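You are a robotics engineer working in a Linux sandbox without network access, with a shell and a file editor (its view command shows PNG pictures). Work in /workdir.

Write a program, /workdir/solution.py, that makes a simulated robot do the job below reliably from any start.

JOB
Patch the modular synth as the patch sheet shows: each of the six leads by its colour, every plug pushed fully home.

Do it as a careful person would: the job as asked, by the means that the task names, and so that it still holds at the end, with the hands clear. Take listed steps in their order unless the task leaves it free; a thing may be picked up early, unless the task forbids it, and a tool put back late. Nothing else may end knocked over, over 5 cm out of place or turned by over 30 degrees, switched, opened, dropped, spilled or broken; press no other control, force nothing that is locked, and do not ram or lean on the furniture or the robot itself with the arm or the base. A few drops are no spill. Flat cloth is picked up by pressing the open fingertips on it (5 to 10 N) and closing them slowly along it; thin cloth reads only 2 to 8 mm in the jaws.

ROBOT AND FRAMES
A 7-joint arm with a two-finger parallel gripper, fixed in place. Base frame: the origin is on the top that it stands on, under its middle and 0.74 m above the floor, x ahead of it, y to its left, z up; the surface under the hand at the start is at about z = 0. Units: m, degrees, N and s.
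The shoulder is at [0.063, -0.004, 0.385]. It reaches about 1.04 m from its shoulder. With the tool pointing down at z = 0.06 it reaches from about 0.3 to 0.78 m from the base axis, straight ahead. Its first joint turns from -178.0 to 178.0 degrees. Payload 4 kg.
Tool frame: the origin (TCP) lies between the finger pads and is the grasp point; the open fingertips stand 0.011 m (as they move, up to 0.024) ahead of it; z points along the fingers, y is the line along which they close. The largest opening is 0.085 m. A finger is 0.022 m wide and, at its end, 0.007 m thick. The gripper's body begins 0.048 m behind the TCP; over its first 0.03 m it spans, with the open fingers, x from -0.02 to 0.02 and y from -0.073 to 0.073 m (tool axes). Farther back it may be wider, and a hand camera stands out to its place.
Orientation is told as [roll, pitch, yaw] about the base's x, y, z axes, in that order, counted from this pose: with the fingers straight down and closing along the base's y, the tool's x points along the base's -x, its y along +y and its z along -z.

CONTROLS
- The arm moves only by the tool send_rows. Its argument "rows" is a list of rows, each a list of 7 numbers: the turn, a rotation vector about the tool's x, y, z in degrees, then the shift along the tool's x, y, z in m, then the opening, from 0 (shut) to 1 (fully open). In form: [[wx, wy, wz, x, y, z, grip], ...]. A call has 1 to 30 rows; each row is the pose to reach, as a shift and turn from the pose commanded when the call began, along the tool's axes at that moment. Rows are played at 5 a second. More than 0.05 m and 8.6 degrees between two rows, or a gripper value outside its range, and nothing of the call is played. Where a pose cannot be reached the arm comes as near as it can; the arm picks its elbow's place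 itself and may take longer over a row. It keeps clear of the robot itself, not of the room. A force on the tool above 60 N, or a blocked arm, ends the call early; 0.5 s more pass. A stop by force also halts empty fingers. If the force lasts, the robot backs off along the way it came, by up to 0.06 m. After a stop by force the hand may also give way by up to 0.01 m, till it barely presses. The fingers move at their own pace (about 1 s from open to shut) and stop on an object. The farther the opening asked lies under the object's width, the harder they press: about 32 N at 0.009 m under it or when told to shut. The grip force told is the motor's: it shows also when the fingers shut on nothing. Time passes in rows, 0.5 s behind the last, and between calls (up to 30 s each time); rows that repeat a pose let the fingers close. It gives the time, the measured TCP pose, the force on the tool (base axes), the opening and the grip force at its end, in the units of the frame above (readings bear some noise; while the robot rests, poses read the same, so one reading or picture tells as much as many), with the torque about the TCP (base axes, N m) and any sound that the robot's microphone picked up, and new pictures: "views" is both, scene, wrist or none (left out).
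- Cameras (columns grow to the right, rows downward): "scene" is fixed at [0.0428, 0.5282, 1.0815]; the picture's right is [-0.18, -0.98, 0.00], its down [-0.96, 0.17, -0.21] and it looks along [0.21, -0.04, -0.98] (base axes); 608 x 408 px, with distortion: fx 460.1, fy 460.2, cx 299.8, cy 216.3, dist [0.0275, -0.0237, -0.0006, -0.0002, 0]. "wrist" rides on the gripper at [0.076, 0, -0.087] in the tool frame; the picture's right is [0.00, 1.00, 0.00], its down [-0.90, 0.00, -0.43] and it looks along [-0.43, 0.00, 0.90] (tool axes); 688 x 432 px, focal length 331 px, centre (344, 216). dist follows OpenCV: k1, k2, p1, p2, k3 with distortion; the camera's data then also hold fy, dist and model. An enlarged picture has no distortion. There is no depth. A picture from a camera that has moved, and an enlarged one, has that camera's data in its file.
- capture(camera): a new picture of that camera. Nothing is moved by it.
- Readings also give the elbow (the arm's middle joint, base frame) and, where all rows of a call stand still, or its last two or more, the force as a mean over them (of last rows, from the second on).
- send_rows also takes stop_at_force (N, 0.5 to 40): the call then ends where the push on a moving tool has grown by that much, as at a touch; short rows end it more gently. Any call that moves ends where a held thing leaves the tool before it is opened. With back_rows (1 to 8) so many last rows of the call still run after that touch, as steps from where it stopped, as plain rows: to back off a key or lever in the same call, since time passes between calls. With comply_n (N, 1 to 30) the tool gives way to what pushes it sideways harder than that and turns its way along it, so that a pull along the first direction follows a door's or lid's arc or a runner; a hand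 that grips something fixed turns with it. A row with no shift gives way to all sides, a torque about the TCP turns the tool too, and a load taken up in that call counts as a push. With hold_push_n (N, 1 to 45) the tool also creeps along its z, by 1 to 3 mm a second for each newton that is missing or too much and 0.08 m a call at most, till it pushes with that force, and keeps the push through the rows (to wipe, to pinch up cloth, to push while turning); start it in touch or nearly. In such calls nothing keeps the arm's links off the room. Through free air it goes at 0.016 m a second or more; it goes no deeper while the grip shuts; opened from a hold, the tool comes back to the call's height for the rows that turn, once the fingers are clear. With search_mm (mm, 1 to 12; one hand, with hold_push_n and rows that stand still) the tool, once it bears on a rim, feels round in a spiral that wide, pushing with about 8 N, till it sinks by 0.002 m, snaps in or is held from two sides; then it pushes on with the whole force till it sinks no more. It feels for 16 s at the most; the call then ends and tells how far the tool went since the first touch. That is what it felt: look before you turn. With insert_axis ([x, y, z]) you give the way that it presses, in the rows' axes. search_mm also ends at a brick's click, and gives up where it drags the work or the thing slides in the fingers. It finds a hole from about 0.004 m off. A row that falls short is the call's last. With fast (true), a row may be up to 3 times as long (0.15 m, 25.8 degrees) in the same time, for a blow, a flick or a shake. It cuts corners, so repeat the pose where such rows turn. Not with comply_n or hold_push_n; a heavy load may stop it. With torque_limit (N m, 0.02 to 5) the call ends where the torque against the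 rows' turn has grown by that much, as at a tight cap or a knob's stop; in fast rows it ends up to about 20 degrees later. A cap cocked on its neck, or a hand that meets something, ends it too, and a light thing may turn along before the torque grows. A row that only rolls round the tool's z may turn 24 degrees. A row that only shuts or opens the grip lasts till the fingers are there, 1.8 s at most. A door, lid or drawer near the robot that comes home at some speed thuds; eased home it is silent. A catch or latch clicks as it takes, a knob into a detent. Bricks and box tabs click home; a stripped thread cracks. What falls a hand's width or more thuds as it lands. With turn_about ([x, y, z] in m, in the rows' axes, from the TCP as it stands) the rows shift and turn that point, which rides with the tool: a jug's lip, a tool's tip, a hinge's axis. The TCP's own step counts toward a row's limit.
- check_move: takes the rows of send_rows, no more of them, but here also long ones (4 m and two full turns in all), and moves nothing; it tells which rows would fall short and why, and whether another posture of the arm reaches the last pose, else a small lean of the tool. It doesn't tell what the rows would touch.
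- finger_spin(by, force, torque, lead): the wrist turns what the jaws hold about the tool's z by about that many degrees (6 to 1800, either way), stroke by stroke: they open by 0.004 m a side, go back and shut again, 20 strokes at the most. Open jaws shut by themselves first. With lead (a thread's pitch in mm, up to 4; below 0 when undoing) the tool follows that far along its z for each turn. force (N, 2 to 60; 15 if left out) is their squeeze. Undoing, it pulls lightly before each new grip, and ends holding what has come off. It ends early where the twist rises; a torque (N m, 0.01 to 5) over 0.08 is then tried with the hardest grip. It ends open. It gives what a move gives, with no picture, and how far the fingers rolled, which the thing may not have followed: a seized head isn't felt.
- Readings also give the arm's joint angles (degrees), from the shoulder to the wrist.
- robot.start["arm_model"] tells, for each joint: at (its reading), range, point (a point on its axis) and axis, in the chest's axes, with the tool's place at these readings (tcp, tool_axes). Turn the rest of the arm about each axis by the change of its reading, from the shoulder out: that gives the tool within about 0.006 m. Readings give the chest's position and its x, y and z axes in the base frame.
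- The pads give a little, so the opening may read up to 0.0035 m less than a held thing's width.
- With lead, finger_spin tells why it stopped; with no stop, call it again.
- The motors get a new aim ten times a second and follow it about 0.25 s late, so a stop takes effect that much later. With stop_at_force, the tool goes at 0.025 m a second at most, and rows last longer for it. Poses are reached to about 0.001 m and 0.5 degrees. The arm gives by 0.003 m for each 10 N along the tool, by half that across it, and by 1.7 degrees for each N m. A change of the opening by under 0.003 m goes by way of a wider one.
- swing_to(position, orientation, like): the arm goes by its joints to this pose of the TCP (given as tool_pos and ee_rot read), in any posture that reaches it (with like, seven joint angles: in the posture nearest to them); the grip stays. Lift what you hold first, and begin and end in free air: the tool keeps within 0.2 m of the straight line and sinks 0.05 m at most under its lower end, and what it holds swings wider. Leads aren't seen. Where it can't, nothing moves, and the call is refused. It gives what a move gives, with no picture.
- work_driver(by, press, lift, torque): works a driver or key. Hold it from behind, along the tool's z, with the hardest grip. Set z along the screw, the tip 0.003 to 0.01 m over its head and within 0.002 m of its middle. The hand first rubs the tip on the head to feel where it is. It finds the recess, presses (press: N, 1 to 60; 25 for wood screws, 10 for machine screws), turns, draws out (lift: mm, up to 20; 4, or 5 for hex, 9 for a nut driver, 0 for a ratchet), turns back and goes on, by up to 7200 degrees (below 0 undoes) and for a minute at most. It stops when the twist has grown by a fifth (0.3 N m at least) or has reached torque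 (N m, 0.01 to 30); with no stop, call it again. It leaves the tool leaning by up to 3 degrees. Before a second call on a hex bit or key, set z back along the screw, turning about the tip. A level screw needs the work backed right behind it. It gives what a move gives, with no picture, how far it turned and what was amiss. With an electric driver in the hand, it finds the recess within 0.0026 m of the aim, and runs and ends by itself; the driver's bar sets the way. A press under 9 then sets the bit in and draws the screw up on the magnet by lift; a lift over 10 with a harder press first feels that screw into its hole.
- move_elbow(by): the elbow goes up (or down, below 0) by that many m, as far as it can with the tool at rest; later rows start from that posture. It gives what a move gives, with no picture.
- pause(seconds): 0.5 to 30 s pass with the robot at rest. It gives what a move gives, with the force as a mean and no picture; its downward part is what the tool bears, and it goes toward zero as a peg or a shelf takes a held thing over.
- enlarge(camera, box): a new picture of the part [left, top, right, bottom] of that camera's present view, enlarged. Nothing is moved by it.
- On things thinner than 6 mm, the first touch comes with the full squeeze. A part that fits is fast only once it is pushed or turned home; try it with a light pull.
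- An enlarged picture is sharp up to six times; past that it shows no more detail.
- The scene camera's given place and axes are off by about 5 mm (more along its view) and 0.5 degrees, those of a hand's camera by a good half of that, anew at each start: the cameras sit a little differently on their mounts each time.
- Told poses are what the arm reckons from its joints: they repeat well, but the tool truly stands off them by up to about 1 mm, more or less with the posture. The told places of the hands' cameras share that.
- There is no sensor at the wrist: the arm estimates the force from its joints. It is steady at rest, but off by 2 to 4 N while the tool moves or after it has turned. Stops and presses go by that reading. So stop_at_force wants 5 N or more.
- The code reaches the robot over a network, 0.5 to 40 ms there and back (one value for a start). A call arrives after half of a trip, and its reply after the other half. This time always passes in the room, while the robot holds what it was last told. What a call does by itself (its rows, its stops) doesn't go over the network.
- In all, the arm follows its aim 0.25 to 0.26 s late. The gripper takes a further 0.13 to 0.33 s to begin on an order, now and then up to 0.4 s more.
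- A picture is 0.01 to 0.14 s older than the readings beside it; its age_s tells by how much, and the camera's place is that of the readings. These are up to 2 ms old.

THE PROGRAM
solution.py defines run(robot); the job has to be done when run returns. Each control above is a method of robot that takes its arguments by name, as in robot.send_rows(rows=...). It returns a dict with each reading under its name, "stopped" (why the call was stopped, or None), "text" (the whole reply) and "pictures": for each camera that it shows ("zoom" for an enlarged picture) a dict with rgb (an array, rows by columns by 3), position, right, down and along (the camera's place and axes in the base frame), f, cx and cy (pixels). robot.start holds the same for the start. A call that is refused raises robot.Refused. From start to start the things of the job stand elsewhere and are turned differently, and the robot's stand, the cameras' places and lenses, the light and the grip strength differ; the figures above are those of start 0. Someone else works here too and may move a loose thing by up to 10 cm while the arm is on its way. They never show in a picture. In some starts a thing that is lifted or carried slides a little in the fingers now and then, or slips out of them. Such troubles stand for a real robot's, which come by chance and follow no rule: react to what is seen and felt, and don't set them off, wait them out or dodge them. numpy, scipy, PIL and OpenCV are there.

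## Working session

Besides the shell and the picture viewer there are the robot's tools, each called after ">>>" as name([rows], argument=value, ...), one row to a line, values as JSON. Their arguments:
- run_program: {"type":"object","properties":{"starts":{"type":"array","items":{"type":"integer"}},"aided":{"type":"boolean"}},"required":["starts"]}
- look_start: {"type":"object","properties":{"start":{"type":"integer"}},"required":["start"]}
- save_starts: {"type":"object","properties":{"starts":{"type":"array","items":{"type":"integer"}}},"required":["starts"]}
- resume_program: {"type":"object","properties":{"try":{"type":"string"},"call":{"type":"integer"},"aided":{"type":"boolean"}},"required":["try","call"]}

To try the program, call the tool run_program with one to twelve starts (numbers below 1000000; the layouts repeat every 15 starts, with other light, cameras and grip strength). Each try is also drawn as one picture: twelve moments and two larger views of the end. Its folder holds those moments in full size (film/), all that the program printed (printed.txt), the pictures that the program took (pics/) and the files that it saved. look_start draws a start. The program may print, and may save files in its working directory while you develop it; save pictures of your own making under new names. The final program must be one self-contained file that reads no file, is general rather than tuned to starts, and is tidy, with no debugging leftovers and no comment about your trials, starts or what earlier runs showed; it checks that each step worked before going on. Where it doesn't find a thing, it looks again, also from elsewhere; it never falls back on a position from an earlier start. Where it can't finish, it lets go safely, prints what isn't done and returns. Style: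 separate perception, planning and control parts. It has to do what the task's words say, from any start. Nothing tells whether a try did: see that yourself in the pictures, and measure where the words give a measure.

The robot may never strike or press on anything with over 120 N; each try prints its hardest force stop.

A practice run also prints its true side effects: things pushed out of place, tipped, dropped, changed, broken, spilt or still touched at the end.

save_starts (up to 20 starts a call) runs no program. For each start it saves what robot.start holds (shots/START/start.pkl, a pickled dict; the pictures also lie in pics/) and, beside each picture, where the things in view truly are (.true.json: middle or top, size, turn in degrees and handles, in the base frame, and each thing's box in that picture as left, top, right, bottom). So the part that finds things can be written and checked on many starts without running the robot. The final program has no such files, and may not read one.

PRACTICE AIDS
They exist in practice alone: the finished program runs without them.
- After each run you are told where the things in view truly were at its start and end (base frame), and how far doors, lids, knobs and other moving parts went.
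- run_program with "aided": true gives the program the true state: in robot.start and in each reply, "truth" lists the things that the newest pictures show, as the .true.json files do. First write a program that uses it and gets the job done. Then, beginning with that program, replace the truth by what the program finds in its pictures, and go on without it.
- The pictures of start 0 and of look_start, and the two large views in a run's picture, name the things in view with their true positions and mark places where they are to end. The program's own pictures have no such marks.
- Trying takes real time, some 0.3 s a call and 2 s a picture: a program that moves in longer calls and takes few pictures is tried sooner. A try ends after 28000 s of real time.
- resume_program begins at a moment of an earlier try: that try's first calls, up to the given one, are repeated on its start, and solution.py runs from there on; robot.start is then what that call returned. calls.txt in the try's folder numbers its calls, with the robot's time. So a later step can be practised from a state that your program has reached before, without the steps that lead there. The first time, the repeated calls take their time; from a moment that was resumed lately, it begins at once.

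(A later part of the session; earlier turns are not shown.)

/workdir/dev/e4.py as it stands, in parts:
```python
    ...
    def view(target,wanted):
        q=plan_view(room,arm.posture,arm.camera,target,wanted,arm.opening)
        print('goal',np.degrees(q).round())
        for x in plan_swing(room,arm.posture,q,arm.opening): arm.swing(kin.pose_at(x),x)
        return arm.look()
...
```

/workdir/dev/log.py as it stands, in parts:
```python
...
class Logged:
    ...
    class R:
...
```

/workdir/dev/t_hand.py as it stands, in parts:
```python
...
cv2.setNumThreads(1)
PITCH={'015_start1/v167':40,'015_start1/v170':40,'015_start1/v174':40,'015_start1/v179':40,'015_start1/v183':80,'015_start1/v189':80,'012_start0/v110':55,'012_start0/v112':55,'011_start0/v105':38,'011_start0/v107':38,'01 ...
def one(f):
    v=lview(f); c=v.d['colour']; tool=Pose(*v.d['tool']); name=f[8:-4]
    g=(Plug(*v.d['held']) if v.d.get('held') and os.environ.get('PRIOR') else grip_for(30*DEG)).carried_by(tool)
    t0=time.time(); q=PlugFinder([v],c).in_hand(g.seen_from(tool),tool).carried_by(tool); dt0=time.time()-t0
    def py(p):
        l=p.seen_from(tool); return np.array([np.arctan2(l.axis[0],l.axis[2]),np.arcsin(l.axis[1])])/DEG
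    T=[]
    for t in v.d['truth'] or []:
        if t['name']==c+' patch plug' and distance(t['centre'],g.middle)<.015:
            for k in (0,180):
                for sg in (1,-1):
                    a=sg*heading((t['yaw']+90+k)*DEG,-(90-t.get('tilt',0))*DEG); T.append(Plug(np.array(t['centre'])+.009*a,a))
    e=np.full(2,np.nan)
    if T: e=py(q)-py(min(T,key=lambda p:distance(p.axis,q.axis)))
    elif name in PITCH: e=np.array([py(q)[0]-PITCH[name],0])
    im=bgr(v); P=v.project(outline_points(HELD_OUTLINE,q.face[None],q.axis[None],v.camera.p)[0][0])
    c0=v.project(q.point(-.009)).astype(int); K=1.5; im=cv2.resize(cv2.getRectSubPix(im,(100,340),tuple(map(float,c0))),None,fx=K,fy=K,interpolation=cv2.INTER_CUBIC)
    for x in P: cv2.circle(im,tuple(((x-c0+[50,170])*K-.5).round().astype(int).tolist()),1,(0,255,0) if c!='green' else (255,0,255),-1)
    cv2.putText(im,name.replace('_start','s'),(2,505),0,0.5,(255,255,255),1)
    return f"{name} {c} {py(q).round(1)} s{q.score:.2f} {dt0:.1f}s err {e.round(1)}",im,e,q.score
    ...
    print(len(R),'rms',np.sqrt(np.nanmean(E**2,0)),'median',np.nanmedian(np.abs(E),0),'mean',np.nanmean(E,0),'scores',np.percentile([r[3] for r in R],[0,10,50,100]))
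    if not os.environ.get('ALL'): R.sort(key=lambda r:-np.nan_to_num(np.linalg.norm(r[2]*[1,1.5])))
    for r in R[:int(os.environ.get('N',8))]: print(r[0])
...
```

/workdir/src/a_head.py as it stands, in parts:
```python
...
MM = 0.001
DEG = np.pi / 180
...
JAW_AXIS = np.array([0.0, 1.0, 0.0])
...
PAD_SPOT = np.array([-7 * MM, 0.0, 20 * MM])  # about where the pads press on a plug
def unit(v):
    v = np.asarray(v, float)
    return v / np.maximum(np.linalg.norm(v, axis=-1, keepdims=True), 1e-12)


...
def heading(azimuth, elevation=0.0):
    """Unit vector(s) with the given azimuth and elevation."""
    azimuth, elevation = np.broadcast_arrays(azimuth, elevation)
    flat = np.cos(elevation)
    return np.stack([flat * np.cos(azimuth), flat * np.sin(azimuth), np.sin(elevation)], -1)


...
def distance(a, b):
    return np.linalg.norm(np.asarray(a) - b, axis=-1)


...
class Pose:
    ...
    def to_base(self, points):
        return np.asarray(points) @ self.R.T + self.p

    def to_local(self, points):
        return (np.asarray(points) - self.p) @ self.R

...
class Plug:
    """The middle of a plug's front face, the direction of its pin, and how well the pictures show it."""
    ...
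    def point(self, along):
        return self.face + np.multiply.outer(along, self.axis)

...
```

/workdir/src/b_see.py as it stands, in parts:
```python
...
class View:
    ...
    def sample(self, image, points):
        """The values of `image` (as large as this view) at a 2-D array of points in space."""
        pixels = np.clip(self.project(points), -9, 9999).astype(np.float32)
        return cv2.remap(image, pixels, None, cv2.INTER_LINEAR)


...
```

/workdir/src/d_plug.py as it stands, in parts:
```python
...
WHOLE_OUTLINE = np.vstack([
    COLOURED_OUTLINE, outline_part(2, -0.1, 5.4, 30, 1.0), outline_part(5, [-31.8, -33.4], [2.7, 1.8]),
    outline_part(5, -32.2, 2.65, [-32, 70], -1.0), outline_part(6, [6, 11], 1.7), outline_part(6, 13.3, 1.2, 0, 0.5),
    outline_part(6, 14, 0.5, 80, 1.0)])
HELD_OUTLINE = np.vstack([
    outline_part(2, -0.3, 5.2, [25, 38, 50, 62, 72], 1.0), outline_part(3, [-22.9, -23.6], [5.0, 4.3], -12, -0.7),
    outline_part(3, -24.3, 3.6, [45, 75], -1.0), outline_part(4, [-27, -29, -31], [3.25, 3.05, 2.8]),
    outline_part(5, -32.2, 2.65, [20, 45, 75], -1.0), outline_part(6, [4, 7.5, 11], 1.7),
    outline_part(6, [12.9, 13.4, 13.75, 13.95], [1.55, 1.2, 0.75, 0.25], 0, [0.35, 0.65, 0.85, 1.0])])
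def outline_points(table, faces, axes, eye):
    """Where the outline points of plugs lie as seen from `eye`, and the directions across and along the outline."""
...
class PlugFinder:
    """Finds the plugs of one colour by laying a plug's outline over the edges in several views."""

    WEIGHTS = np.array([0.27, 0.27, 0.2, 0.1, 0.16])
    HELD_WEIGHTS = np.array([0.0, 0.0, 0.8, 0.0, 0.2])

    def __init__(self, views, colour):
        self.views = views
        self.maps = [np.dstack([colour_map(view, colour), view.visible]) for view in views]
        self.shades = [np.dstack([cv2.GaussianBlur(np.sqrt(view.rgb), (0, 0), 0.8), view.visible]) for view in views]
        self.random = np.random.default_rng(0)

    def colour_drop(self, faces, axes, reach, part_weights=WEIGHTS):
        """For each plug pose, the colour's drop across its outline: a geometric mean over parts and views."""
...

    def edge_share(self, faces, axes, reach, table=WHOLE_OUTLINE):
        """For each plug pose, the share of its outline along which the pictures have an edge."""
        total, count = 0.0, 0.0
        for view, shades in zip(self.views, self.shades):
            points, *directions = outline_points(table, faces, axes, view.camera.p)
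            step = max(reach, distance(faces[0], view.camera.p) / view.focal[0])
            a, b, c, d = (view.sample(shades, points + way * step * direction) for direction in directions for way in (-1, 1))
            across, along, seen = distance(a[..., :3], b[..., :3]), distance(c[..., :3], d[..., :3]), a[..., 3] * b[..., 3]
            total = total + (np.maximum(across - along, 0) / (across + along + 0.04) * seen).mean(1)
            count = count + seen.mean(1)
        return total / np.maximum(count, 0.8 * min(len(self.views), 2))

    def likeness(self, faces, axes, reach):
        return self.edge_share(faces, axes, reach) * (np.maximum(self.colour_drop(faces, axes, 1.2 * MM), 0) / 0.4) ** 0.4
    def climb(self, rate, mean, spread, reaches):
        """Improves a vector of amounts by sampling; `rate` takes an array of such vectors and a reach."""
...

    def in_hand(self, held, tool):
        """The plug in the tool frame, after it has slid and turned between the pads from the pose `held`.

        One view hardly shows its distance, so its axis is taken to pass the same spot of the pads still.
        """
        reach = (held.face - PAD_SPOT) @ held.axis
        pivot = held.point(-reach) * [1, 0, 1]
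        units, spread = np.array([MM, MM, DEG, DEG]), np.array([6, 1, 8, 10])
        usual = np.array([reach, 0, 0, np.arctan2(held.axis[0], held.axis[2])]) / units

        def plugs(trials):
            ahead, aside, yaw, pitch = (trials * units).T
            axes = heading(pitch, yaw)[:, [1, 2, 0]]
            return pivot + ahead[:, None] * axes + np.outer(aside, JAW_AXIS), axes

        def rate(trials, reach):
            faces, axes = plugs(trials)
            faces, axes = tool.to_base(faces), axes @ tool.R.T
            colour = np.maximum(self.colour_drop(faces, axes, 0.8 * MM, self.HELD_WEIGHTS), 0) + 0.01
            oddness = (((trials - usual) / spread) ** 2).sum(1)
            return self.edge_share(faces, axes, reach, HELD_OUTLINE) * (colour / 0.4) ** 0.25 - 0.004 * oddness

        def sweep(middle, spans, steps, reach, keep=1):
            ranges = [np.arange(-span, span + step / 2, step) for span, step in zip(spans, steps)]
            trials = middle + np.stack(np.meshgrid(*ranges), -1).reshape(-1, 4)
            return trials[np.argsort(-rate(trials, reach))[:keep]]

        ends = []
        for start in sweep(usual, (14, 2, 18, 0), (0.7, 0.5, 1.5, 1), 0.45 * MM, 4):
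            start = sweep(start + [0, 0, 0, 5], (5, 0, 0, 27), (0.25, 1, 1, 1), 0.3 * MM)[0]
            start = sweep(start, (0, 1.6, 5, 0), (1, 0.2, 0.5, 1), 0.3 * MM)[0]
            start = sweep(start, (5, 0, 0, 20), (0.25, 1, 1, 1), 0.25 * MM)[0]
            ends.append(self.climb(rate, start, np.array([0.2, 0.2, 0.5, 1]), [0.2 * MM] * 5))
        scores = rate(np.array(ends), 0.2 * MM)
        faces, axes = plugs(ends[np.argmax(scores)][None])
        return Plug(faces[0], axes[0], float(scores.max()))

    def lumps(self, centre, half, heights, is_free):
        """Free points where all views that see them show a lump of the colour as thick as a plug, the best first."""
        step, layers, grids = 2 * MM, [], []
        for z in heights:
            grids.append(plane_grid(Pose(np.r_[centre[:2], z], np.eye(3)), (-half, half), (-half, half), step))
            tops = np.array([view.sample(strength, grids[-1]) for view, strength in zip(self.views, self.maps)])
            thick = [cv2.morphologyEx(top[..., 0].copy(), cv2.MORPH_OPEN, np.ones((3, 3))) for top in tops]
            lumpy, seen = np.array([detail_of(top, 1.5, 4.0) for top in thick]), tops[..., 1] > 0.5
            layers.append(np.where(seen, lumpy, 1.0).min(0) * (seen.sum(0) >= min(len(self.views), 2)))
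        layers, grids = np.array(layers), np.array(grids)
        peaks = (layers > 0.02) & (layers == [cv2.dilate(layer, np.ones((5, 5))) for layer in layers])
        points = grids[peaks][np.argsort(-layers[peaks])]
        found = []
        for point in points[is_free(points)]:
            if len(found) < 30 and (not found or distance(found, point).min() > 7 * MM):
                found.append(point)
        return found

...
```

View /workdir/runs/015_start0/v436.png

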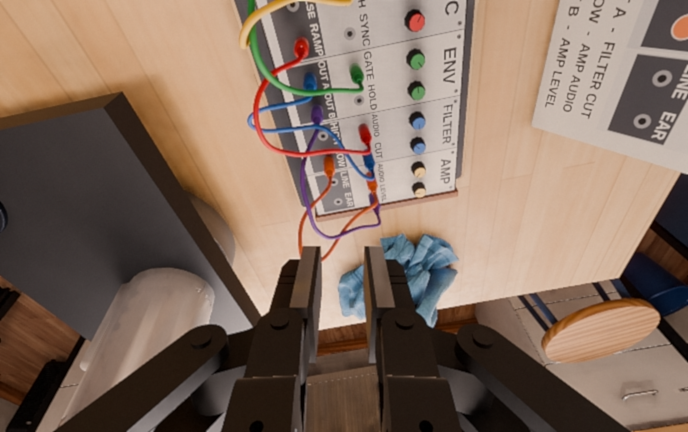

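```bash
cd /workdir/dev && cp ../src/d_plug.py ../tmp/d_plug_v1.py && time N=6 python t_hand.py $(cat hand.set) && python - <<'E'
import re
p='/workdir/src/d_plug.py'; s=open(p).read()
old=s[s.index("            a, b, c, d = (view.sample(shades"):s.index("            count = count + seen.mean(1)")]
new='''            a, b, c, d = (view.sample(shades, points + way * step * direction) for direction in directions for way in (-1, 1))
            across, along, seen = distance(a[..., :3], b[..., :3]), distance(c[..., :3], d[..., :3]), a[..., 3] * b[..., 3]
            if table is HELD_OUTLINE:
                beyond = view.sample(shades, points + float(os.environ.get('B',3)) * step * directions[0])
                along = along + float(os.environ.get('K',1)) * distance(beyond[..., :3], b[..., :3])
            total = total + (np.maximum(across - along, 0) / (across + along + float(os.environ.get('E',0.04))) * seen).mean(1)
'''
open(p,'w').write(s.replace(old,new))
E
for k in "K=0.5" "K=1" "K=0 E=0.1" "K=0.5 E=0.1" "K=0.5 E=0.2"; do echo $k; env $k N=7 python t_hand.py $(cat hand.set); done
```

```text
76 rms [8.9906 1.3292] median [0.7172 0.4755] mean [-2.0188  0.0911] scores [0.2822 0.3203 0.3815 0.5627]
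015_start1/v189 purple [26.4 -1.9] s0.30 0.5s err [-53.6   0. ]
015_start1/v183 purple [40.2 -1.6] s0.36 0.5s err [-39.8   0. ]
014_start0/v105 purple [50.2  0.8] s0.36 0.4s err [-17.8   0. ]
014_start0/v103 purple [51.3  3.2] s0.28 0.5s err [-16.7   0. ]
015_start0/v099 orange [27.8  8.7] s0.30 0.4s err [-4.2 -4.8]
015_start1/v179 purple [32.  2.] s0.41 0.5s err [-8.  0.]
K=0.5
76 rms [7.998  1.2055] median [0.8263 0.2171] mean [-1.3688  0.0744] scores [0.151  0.2479 0.299  0.5155]
015_start1/v189 purple [33.8 -1.8] s0.25 0.5s err [-46.2   0. ]
015_start1/v183 purple [44.4 -1.1] s0.25 0.6s err [-35.6   0. ]
014_start0/v105 purple [50.3  1.1] s0.26 0.6s err [-17.7   0. ]
014_start0/v103 purple [50.6  3.3] s0.15 0.5s err [-17.4   0. ]
015_start0/v280 red [41.4 -0.3] s0.43 0.5s err [ 2.9 -4.6]
015_start0/v099 orange [28.3  9.5] s0.19 0.6s err [-3.7 -4. ]
015_start0/v351 green [31.4  1.7] s0.33 0.6s err [1.4 3.4]
K=1
76 rms [7.9901 1.1826] median [0.8512 0.3113] mean [-1.2006  0.0818] scores [0.1335 0.2021 0.2509 0.483 ]
015_start1/v189 purple [33.9 -1.8] s0.22 0.5s err [-46.1   0. ]
015_start1/v183 purple [44.7 -0.9] s0.21 0.5s err [-35.3   0. ]
014_start0/v105 purple [50.3  1.1] s0.19 0.5s err [-17.7   0. ]
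014_start0/v103 purple [51.9  2. ] s0.13 0.5s err [-16.1   0. ]
015_start0/v394 yellow [40.3 -2. ] s0.23 0.5s err [7.8 1.6]
015_start0/v099 orange [28.3  9. ] s0.15 0.5s err [-3.7 -4.6]
015_start0/v280 red [41.5 -0.3] s0.36 0.5s err [ 3.  -4.6]
K=0 E=0.1
76 rms [9.0002 1.3034] median [0.7671 0.4927] mean [-2.1976  0.0786] scores [0.2109 0.2499 0.2965 0.4688]
015_start1/v189 purple [26.6 -1.9] s0.25 0.5s err [-53.4   0. ]
015_start1/v183 purple [40.2 -1.6] s0.29 0.5s err [-39.8   0. ]
014_start0/v105 purple [50.   0.9] s0.28 0.5s err [-18.   0.]
014_start0/v103 purple [51.4  3.2] s0.22 0.5s err [-16.6   0. ]
015_start0/v099 orange [27.8  8.8] s0.21 0.5s err [-4.2 -4.8]
015_start1/v179 purple [32.   2.1] s0.32 0.5s err [-8.  0.]
015_start0/v280 red [40.8 -0.3] s0.43 0.5s err [ 2.3 -4.5]
K=0.5 E=0.1
76 rms [7.9556 1.2389] median [0.7147 0.2482] mean [-1.4933  0.0582] scores [0.136  0.1904 0.2368 0.4284]
015_start1/v189 purple [33.8 -1.8] s0.21 0.6s err [-46.2   0. ]
015_start1/v183 purple [44.3 -1.1] s0.21 0.5s err [-35.7   0. ]
014_start0/v105 purple [50.3  1.1] s0.20 0.5s err [-17.7   0. ]
014_start0/v103 purple [51.7  3. ] s0.14 0.5s err [-16.3   0. ]
015_start0/v280 red [41.1 -0.3] s0.35 0.5s err [ 2.6 -4.6]
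015_start0/v099 orange [28.2  9.8] s0.14 0.5s err [-3.8 -3.7]
015_start0/v351 green [31.3  1.7] s0.25 0.5s err [1.3 3.4]
K=0.5 E=0.2
76 rms [8.4473 1.4182] median [0.8159 0.313 ] mean [-1.635   0.0408] scores [0.0969 0.1389 0.1769 0.3413]
015_start1/v189 purple [33.9 -1.7] s0.18 0.5s err [-46.1   0. ]
015_start1/v183 purple [38.6 -2.1] s0.17 0.5s err [-41.4   0. ]
014_start0/v103 purple [49.3  3.6] s0.10 0.5s err [-18.7   0. ]
014_start0/v105 purple [50.1  1.1] s0.15 0.6s err [-17.9   0. ]
015_start0/v188 blue [30.  -5.2] s0.17 0.5s err [-1.3 -5.7]
015_start0/v280 red [41.  -0.2] s0.28 0.5s err [ 2.5 -4.5]
015_start0/v099 orange [28.2  9.8] s0.10 0.5s err [-3.8 -3.7]
real	0m19.320s
user	0m32.285s
sys	0m3.060s
```

```bash
cd /workdir/dev && python - <<'E'
p='/workdir/src/d_plug.py'; s=open('/workdir/tmp/d_plug_v1.py').read()
old=s[s.index("    def edge_share("):s.index("            count = count + seen.mean(1)")]
new='''    def edge_share(self, faces, axes, reach, table=WHOLE_OUTLINE, outermost=False):
        """For each plug pose, the share of its outline along which the pictures have an edge.

        With `outermost`, an edge counts less where another one follows just outside it.
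        """
        total, count = 0.0, 0.0
        for view, shades in zip(self.views, self.shades):
            points, *directions = outline_points(table, faces, axes, view.camera.p)
            step = max(reach, distance(faces[0], view.camera.p) / view.focal[0])
            a, b, c, d = (view.sample(shades, points + way * step * direction) for direction in directions for way in (-1, 1))
            across, along, seen = distance(a[..., :3], b[..., :3]), distance(c[..., :3], d[..., :3]), a[..., 3] * b[..., 3]
            if outermost:
                along += 0.5 * distance(view.sample(shades, points + 3 * step * directions[0])[..., :3], b[..., :3])
            total = total + (np.maximum(across - along, 0) / (across + along + 0.04) * seen).mean(1)
'''
s=s.replace(old,new)
s=s.replace('''            oddness = (((trials - usual) / spread) ** 2).sum(1)
            return self.edge_share(faces, axes, reach, HELD_OUTLINE) * (colour / 0.4) ** 0.25 - 0.004 * oddness
''','''            oddness = np.log1p(((trials - usual) / spread) ** 2).sum(1)
            return self.edge_share(faces, axes, reach, HELD_OUTLINE, True) * (colour / 0.4) ** 0.25 - float(os.environ.get('P',0.01)) * oddness
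''')
s=s.replace("np.array([6, 1, 8, 10])","np.array([3, 1, 5, 6])")
s=s.replace('''        for start in sweep(usual, (14, 2, 18, 0), (0.7, 0.5, 1.5, 1), 0.45 * MM, 4):
            start = sweep(start + [0, 0, 0, 5], (5, 0, 0, 27), (0.25, 1, 1, 1), 0.3 * MM)[0]
''','''        for start in sweep(usual, (14, 2, 18, 0), (0.7, 0.5, 1.5, 1), 0.45 * MM, 4):
            start = sweep(np.r_[start[:3], 45], (9, 0, 0, 45), (0.3, 1, 1, 1), 0.3 * MM)[0]
''')
open(p,'w').write(s)
E
for k in "P=0.005" "P=0.01" "P=0.02" "P=0.01 PRIOR=1"; do echo $k; env $k N=12 python t_hand.py $(cat hand.set) | head -8; done
```

```text
P=0.005
76 rms [6.8285 1.23  ] median [0.8163 0.2285] mean [-0.6486  0.076 ] scores [0.16   0.2448 0.2973 0.5056]
015_start1/v189 purple [33.7 -1.9] s0.25 0.7s err [-46.3   0. ]
014_start0/v103 purple [49.1  3.5] s0.16 0.7s err [-18.9   0. ]
014_start0/v105 purple [50.3  1.1] s0.26 0.7s err [-17.7   0. ]
015_start0/v394 yellow [40.5 -2. ] s0.25 0.8s err [8.  1.6]
015_start0/v280 red [41.4 -0.4] s0.42 0.7s err [ 2.9 -4.6]
015_start0/v099 orange [28.2  9.6] s0.18 0.8s err [-3.8 -3.9]
015_start1/v183 purple [85.7 -0.3] s0.33 0.8s err [5.7 0. ]
P=0.01
76 rms [6.7463 1.1911] median [0.8063 0.2263] mean [-0.8126  0.0445] scores [0.1449 0.2379 0.289  0.4896]
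015_start1/v189 purple [33.7 -1.8] s0.24 0.8s err [-46.3   0. ]
014_start0/v103 purple [49.2  3.5] s0.14 0.8s err [-18.8   0. ]
014_start0/v105 purple [50.3  1.1] s0.24 0.8s err [-17.7   0. ]
015_start0/v280 red [41.4 -0.3] s0.41 0.8s err [ 2.9 -4.6]
015_start0/v099 orange [28.3  9.7] s0.17 0.8s err [-3.7 -3.8]
015_start1/v183 purple [85.7 -0.3] s0.31 0.8s err [5.7 0. ]
015_start0/v351 green [31.3  1.7] s0.32 0.8s err [1.4 3.3]
P=0.02
76 rms [7.9626 1.1798] median [0.7659 0.3208] mean [-1.1356  0.031 ] scores [0.1163 0.2255 0.276  0.4557]
015_start1/v189 purple [33.7 -1.7] s0.24 0.7s err [-46.3   0. ]
014_start0/v103 purple [29.2  0.2] s0.12 0.8s err [-38.8   0. ]
014_start0/v105 purple [50.4  2.1] s0.18 0.8s err [-17.6   0. ]
015_start0/v280 red [41.4 -0.3] s0.40 0.8s err [ 2.9 -4.6]
015_start0/v099 orange [28.2  9.8] s0.14 0.8s err [-3.8 -3.7]
015_start1/v183 purple [85.6 -0.3] s0.26 0.7s err [5.6 0. ]
015_start0/v351 green [31.3  1.6] s0.32 0.8s err [1.3 3.3]
P=0.01 PRIOR=1
76 rms [5.7219 1.2421] median [0.7296 0.2794] mean [-0.9317  0.0121] scores [0.1822 0.2414 0.2856 0.4898]
015_start1/v183 purple [44.7  0.3] s0.24 0.7s err [-35.3   0. ]
014_start0/v105 purple [50.1  1.1] s0.27 0.7s err [-17.9   0. ]
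014_start0/v103 purple [51.5  2.6] s0.18 0.8s err [-16.5   0. ]
015_start1/v179 purple [31.4  2.6] s0.27 0.8s err [-8.6  0. ]
015_start1/v174 purple [31.7  3.9] s0.26 0.7s err [-8.3  0. ]
015_start0/v099 orange [27.7  9.7] s0.19 0.7s err [-2.6 -5. ]
015_start0/v280 red [41.8 -0.4] s0.41 0.7s err [ 3.3 -4.6]
```

View /workdir/tmp/m.png

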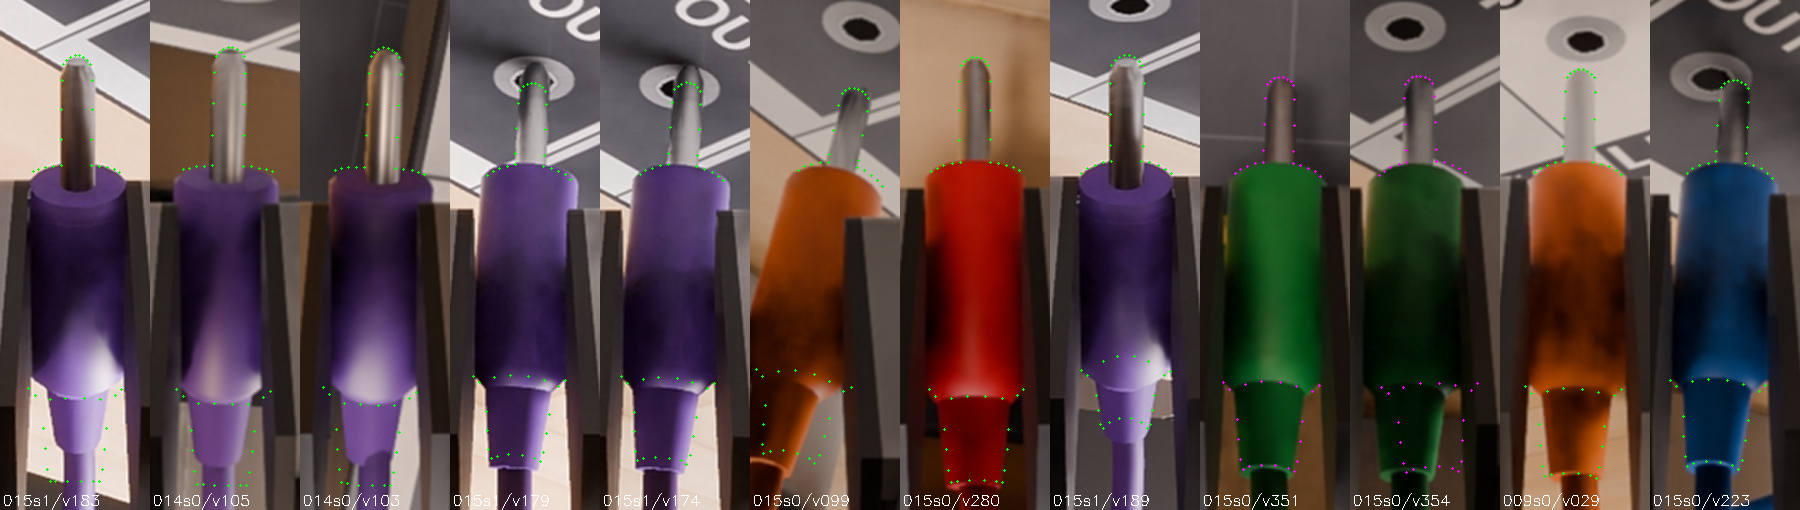

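```bash
cd /workdir/dev && python - <<'E'
p='/workdir/src/d_plug.py'; s=open(p).read()
old=s[s.index("    def in_hand("):s.index("    def lumps(")]
new='''    def in_hand(self, held, tool):
        """The plug in the tool frame, after it has slid and turned between the pads from the pose `held`.

        One view hardly shows its distance, so poses whose axis still passes the same spot of the pads are preferred.
        """
        reach = (held.face - PAD_SPOT) @ held.axis
        pivot = held.point(-reach) * [1, 0, 1]
        sight = unit(pivot - tool.to_local(self.views[0].camera.p))
        units, spread = np.array([MM, MM, MM, DEG, DEG]), np.array([3, 1.5, float(os.environ.get('D',1.2)), 8, 6])
        usual = np.array([reach, 0, 0, 0, np.arctan2(held.axis[0], held.axis[2])]) / units

        def plugs(trials):
            ahead, aside, deeper, yaw, pitch = (trials * units).T
            axes = heading(pitch, yaw)[:, [1, 2, 0]]
            return pivot + ahead[:, None] * axes + np.outer(aside, JAW_AXIS) + np.outer(deeper, sight), axes

        def rate(trials, reach):
            faces, axes = plugs(trials)
            faces, axes = tool.to_base(faces), axes @ tool.R.T
            colour = np.maximum(self.colour_drop(faces, axes, 0.8 * MM, self.HELD_WEIGHTS), 0) + 0.01
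            oddness = np.log1p(((trials - usual) / spread) ** 2).sum(1)
            return self.edge_share(faces, axes, reach, HELD_OUTLINE, True) * (colour / 0.4) ** float(os.environ.get('X',0.25)) - float(os.environ.get('P',0.01)) * oddness

        def sweep(middle, reach, keep=1, **ranges):
            """The best trials on a grid; each named amount varies by (span, step)."""
            lines = [np.arange(-span, span + step / 2, step)
                     for span, step in (ranges.get(name, (0, 1)) for name in ("ahead", "aside", "deeper", "yaw", "pitch"))]
            trials = middle + np.stack(np.meshgrid(*lines), -1).reshape(-1, len(lines))
            return trials[np.argsort(-rate(trials, reach))[:keep]]

        ends = []
        for trial in sweep(usual, 0.45 * MM, 3, ahead=(14, 0.7), aside=(2, 0.5), yaw=(18, 1.5)):
            trial = sweep(np.r_[trial[:-1], 45], 0.3 * MM, ahead=(9, 0.3), pitch=(45, 1))
            trial = sweep(trial, 0.3 * MM, ahead=(0.6, 0.3), aside=(3, 0.2), yaw=(8, 0.5))
            trial = sweep(trial, 0.25 * MM, ahead=(4.5, 0.3), deeper=(6, 1.5), pitch=(20, 1))
            ends.append(self.climb(rate, trial[0], np.array([0.2, 0.2, 0.3, 0.5, 1]), [0.2 * MM] * 5))
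        scores = rate(np.array(ends), 0.2 * MM)
        faces, axes = plugs(ends[np.argmax(scores)][None])
        return Plug(faces[0], axes[0], float(scores.max()))

'''
s=s.replace(old,new).replace("HELD_WEIGHTS = np.array([0.0, 0.0, 0.8, 0.0, 0.2])","HELD_WEIGHTS = np.array([0.0, 0.0, 1-float(os.environ.get('H',0.2)), 0.0, float(os.environ.get('H',0.2))])")
open(p,'w').write(s)
p='t_hand.py'; s=open(p).read()
s=s.replace("'015_start1/v174':40,'015_start1/v179':40","'015_start1/v174':45,'015_start1/v179':45")
s=s.replace("    e=np.full(2,np.nan)\n    if T: e=py(q)-py(min(T,key=lambda p:distance(p.axis,q.axis)))\n    elif name in PITCH: e=np.array([py(q)[0]-PITCH[name],0])",
"""    e=np.full(4,np.nan)
    if T:
        t=min(T,key=lambda p:distance(p.axis,q.axis)); d=(q.point(.013)-t.point(.013))@tool.R
        e=np.r_[py(q)-py(t),d@[.866,0,-.5]/MM,d[1]/MM]
    elif name in PITCH: e=np.array([py(q)[0]-PITCH[name],0,np.nan,np.nan])""").replace("np.linalg.norm(r[2]*[1,1.5])","np.linalg.norm(r[2][:2]*[1,1.5])")
open(p,'w').write(s)
E
for k in "P=0.01" "H=0.4" "H=0.4 X=0.4" "H=0.4 D=0.7" "H=0.4 P=0.015" "H=0.4 PRIOR=1"; do echo $k; env $k N=12 python t_hand.py $(cat hand.set) | head -7; done
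```

```text
P=0.01
76 rms [8.2011 1.2484 0.7199 0.8406] median [0.8171 0.2705 0.5243 0.6167] mean [-1.2303  0.0977  0.3257 -0.3063] scores [0.1631 0.2421 0.296  0.4967]
015_start1/v189 purple [33.8 -1.7] s0.25 1.6s err [-46.2   0.    nan   nan]
014_start0/v103 purple [26.5  3.4] s0.16 1.5s err [-41.5   0.    nan   nan]
014_start0/v105 purple [49.6  1.1] s0.24 1.5s err [-18.4   0.    nan   nan]
015_start0/v280 red [40.6 -0.3] s0.42 1.7s err [ 2.1 -4.5  1.  -2.5]
015_start0/v099 orange [28.1  9.6] s0.18 1.6s err [-3.9 -3.9 -0.9 -1.1]
015_start1/v183 purple [85.8 -0.3] s0.31 1.5s err [5.8 0.  nan nan]
H=0.4
76 rms [6.6855 1.167  0.8343 0.8379] median [0.8276 0.2583 0.4361 0.614 ] mean [-0.3036  0.0553  0.1908 -0.304 ] scores [0.1783 0.2058 0.2619 0.4957]
015_start1/v189 purple [33.7 -1.8] s0.20 1.6s err [-46.3   0.    nan   nan]
014_start0/v105 purple [49.5  2.2] s0.22 1.6s err [-18.5   0.    nan   nan]
014_start0/v103 purple [82.4  2.2] s0.24 1.6s err [14.4  0.   nan  nan]
015_start1/v183 purple [88.5 -0.1] s0.26 1.5s err [8.5 0.  nan nan]
015_start0/v099 orange [28.1  9.5] s0.18 1.7s err [-3.8 -4.1 -0.9 -1.1]
015_start0/v280 red [40.7 -0.3] s0.34 1.6s err [ 2.2 -4.6  0.9 -2.5]
H=0.4 X=0.4
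76 rms [6.6521 1.144  1.5567 0.8374] median [0.953  0.2206 0.5796 0.6254] mean [ 0.3348  0.079  -0.3542 -0.3033] scores [0.1633 0.1788 0.2355 0.4957]
015_start1/v189 purple [33.8 -1.8] s0.18 1.6s err [-46.2   0.    nan   nan]
014_start0/v105 purple [85.   1.9] s0.22 1.6s err [17.  0. nan nan]
014_start0/v103 purple [82.4  2.2] s0.21 1.6s err [14.4  0.   nan  nan]
015_start1/v183 purple [88.4 -0. ] s0.24 1.7s err [8.4 0.  nan nan]
015_start0/v280 red [41.7 -0.1] s0.31 1.8s err [ 3.2 -4.4 -3.4 -2.5]
015_start0/v099 orange [28.1  9.6] s0.16 1.4s err [-3.9 -3.9 -0.9 -1.1]
H=0.4 D=0.7
76 rms [6.6045 1.2195 0.8728 0.8446] median [0.7413 0.3055 0.5003 0.619 ] mean [-0.436   0.0212  0.3032 -0.3105] scores [0.1793 0.2043 0.2573 0.496 ]
015_start1/v189 purple [33.8 -1.8] s0.20 1.4s err [-46.2   0.    nan   nan]
014_start0/v105 purple [50.1  2.2] s0.21 1.6s err [-17.9   0.    nan   nan]
014_start0/v103 purple [81.2  2.2] s0.24 1.6s err [13.2  0.   nan  nan]
015_start1/v183 purple [88.4 -0. ] s0.26 1.7s err [8.4 0.  nan nan]
015_start0/v280 red [41.1 -0.3] s0.34 1.6s err [ 2.6 -4.6  0.7 -2.5]
015_start0/v099 orange [28.2  9.7] s0.18 1.5s err [-3.8 -3.9 -0.9 -1.1]
H=0.4 P=0.015
76 rms [8.2137 1.2457 0.6935 0.8507] median [0.8217 0.3104 0.5089 0.6243] mean [-1.2963  0.0128  0.3585 -0.3174] scores [0.1546 0.1996 0.2527 0.4836]
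015_start1/v189 purple [33.7 -1.8] s0.20 1.5s err [-46.3   0.    nan   nan]
014_start0/v103 purple [26.9  3.4] s0.15 1.5s err [-41.1   0.    nan   nan]
014_start0/v105 purple [49.7  2.1] s0.19 1.5s err [-18.3   0.    nan   nan]
015_start1/v183 purple [88.4 -0. ] s0.24 1.4s err [8.4 0.  nan nan]
015_start0/v280 red [41.1 -0.4] s0.33 1.5s err [ 2.5 -4.6  0.8 -2.5]
015_start0/v099 orange [28.3  9.7] s0.17 1.6s err [-3.7 -3.9 -0.9 -1.1]
H=0.4 PRIOR=1
76 rms [5.7393 1.2918 1.103  0.8669] median [0.7645 0.3272 0.6629 0.6148] mean [-0.5927 -0.0121  0.2666 -0.3195] scores [0.1912 0.208  0.2578 0.4974]
015_start1/v189 purple [42.  -1.2] s0.19 1.5s err [-38.   0.  nan  nan]
014_start0/v105 purple [49.6  2.1] s0.25 1.7s err [-18.4   0.    nan   nan]
015_start1/v174 purple [31.4  3.8] s0.27 1.6s err [-13.6   0.    nan   nan]
015_start1/v183 purple [88.9 -0. ] s0.26 1.7s err [8.9 0.  nan nan]
015_start0/v099 orange [27.8  9.7] s0.19 1.6s err [-2.5 -5.  -0.1 -1.5]
015_start0/v280 red [39.2 -0.2] s0.34 1.6s err [ 0.7 -4.5  1.7 -2.5]
```

View /workdir/tmp/m.png

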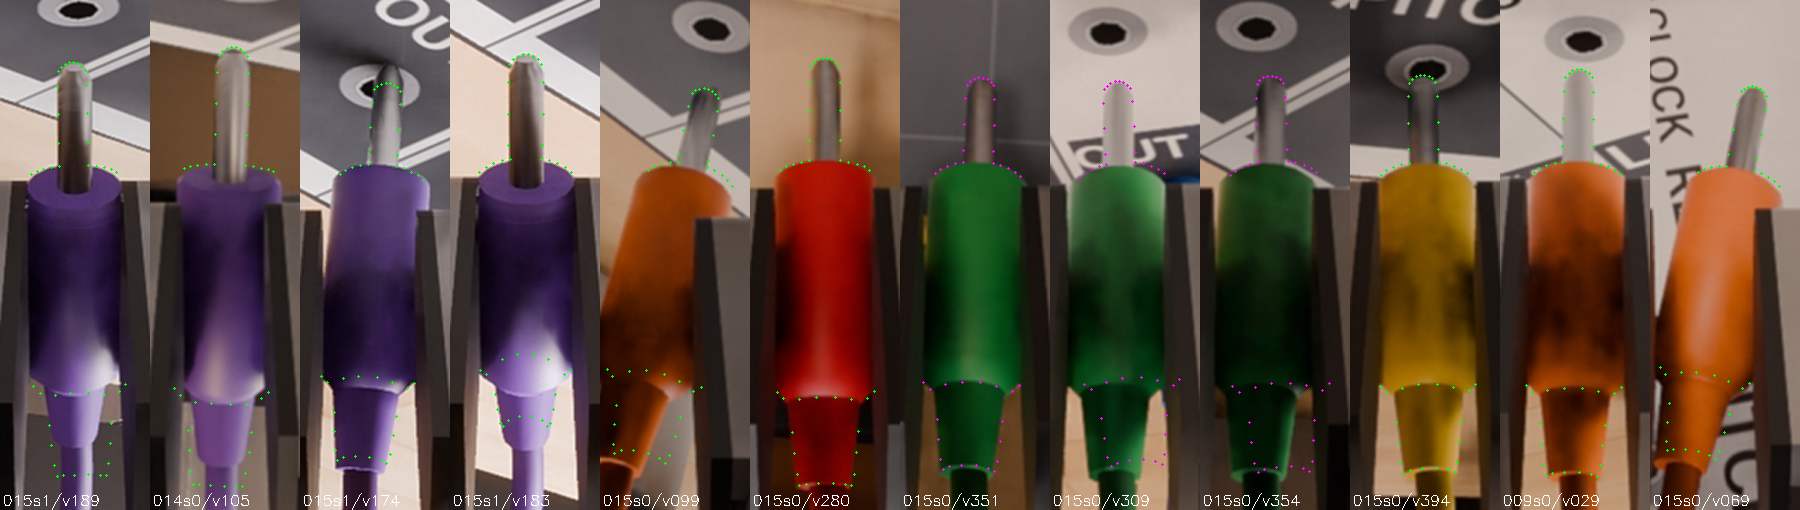

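```bash
cd /workdir/dev && sed -i "s|    v=lview(f); c=v.d\['colour'\]; tool|    v=lview(f); v.visible[:]=1; c=v.d['colour']; tool|" t_hand.py && for k in "H=0.2" "H=0.3" "H=0.3 P=0.006 PRIOR=1" "H=0.3 PRIOR=1"; do echo $k; env $k N=12 python t_hand.py $(cat hand.set) | head -9; done
```

```text
H=0.2
76 rms [8.894  0.9822 0.8941 0.8494] median [0.8487 0.2801 0.4149 0.6141] mean [-1.1614  0.1717  0.5342 -0.3184] scores [0.1456 0.2699 0.3302 0.4567]
015_start1/v189 purple [33.9 -1.7] s0.20 1.6s err [-46.1   0.    nan   nan]
014_start0/v103 purple [30.8  3.8] s0.15 1.6s err [-37.2   0.    nan   nan]
015_start1/v183 purple [45.7  3.2] s0.20 1.6s err [-34.3   0.    nan   nan]
014_start0/v105 purple [85.1  1.7] s0.22 1.6s err [17.1  0.   nan  nan]
015_start0/v280 red [38.8  0.3] s0.43 1.6s err [ 0.3 -3.9  2.2 -2.4]
015_start0/v351 green [31.4  1.8] s0.35 1.7s err [ 1.4  3.5 -0.4  0.6]
015_start1/v174 purple [40.7  4.3] s0.35 1.5s err [-4.3  0.   nan  nan]
015_start0/v313 green [29.3  0.5] s0.33 1.6s err [2.1 2.  0.5 0.2]
H=0.3
76 rms [8.8819 0.982  0.8786 0.851 ] median [0.8712 0.2899 0.4106 0.6147] mean [-1.1777  0.1709  0.5418 -0.3199] scores [0.1456 0.2695 0.3322 0.4572]
015_start1/v189 purple [33.9 -1.7] s0.20 1.7s err [-46.1   0.    nan   nan]
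014_start0/v103 purple [30.9  3.8] s0.15 1.6s err [-37.1   0.    nan   nan]
015_start1/v183 purple [45.7  3.1] s0.20 1.6s err [-34.3   0.    nan   nan]
014_start0/v105 purple [84.8  1.7] s0.22 1.7s err [16.8  0.   nan  nan]
015_start0/v280 red [38.9  0.3] s0.43 1.6s err [ 0.4 -4.   2.2 -2.4]
015_start0/v351 green [31.4  1.8] s0.35 1.6s err [ 1.4  3.5 -0.4  0.6]
015_start1/v174 purple [40.7  4.4] s0.35 1.6s err [-4.3  0.   nan  nan]
015_start0/v313 green [29.3  0.5] s0.33 1.7s err [2.1 2.  0.5 0.2]
H=0.3 P=0.006 PRIOR=1
76 rms [7.839  1.0168 1.0526 0.8614] median [0.9034 0.2971 0.7057 0.6189] mean [-1.4525  0.18    0.5589 -0.316 ] scores [0.1719 0.2796 0.3335 0.4737]
015_start1/v183 purple [37.1 -2. ] s0.21 1.6s err [-42.9   0.    nan   nan]
015_start1/v189 purple [42.2 -1. ] s0.19 1.6s err [-37.8   0.    nan   nan]
014_start0/v105 purple [50.4  3.9] s0.22 1.4s err [-17.6   0.    nan   nan]
014_start0/v103 purple [51.6  2.7] s0.17 1.5s err [-16.4   0.    nan   nan]
015_start0/v280 red [38.3  0.3] s0.44 1.5s err [-0.2 -3.9  2.5 -2.4]
015_start0/v351 green [30.9  1.8] s0.35 1.6s err [0.9 3.5 0.1 0.6]
015_start1/v174 purple [41.   4.3] s0.35 1.6s err [-4.  0. nan nan]
015_start0/v394 yellow [32.4 -1.1] s0.32 1.6s err [-0.1  2.4  1.7  0. ]
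H=0.3 PRIOR=1
76 rms [7.8519 1.0089 1.0681 0.8608] median [0.7807 0.2912 0.6027 0.616 ] mean [-1.5284  0.1726  0.6457 -0.3179] scores [0.1673 0.266  0.3268 0.4635]
015_start1/v183 purple [37.2 -2.1] s0.19 1.5s err [-42.8   0.    nan   nan]
015_start1/v189 purple [42.  -0.9] s0.19 1.5s err [-38.   0.  nan  nan]
014_start0/v105 purple [50.3  3.9] s0.22 1.3s err [-17.7   0.    nan   nan]
014_start0/v103 purple [51.6  2.7] s0.17 1.4s err [-16.4   0.    nan   nan]
015_start0/v280 red [38.2  0.3] s0.42 1.7s err [-0.3 -3.9  2.6 -2.4]
015_start1/v174 purple [39.7  4.4] s0.35 1.4s err [-5.3  0.   nan  nan]
015_start0/v351 green [30.9  1.8] s0.35 1.5s err [ 0.9  3.5 -0.   0.6]
015_start0/v394 yellow [32.4 -1.1] s0.31 1.4s err [-0.1  2.4  1.7  0. ]
```

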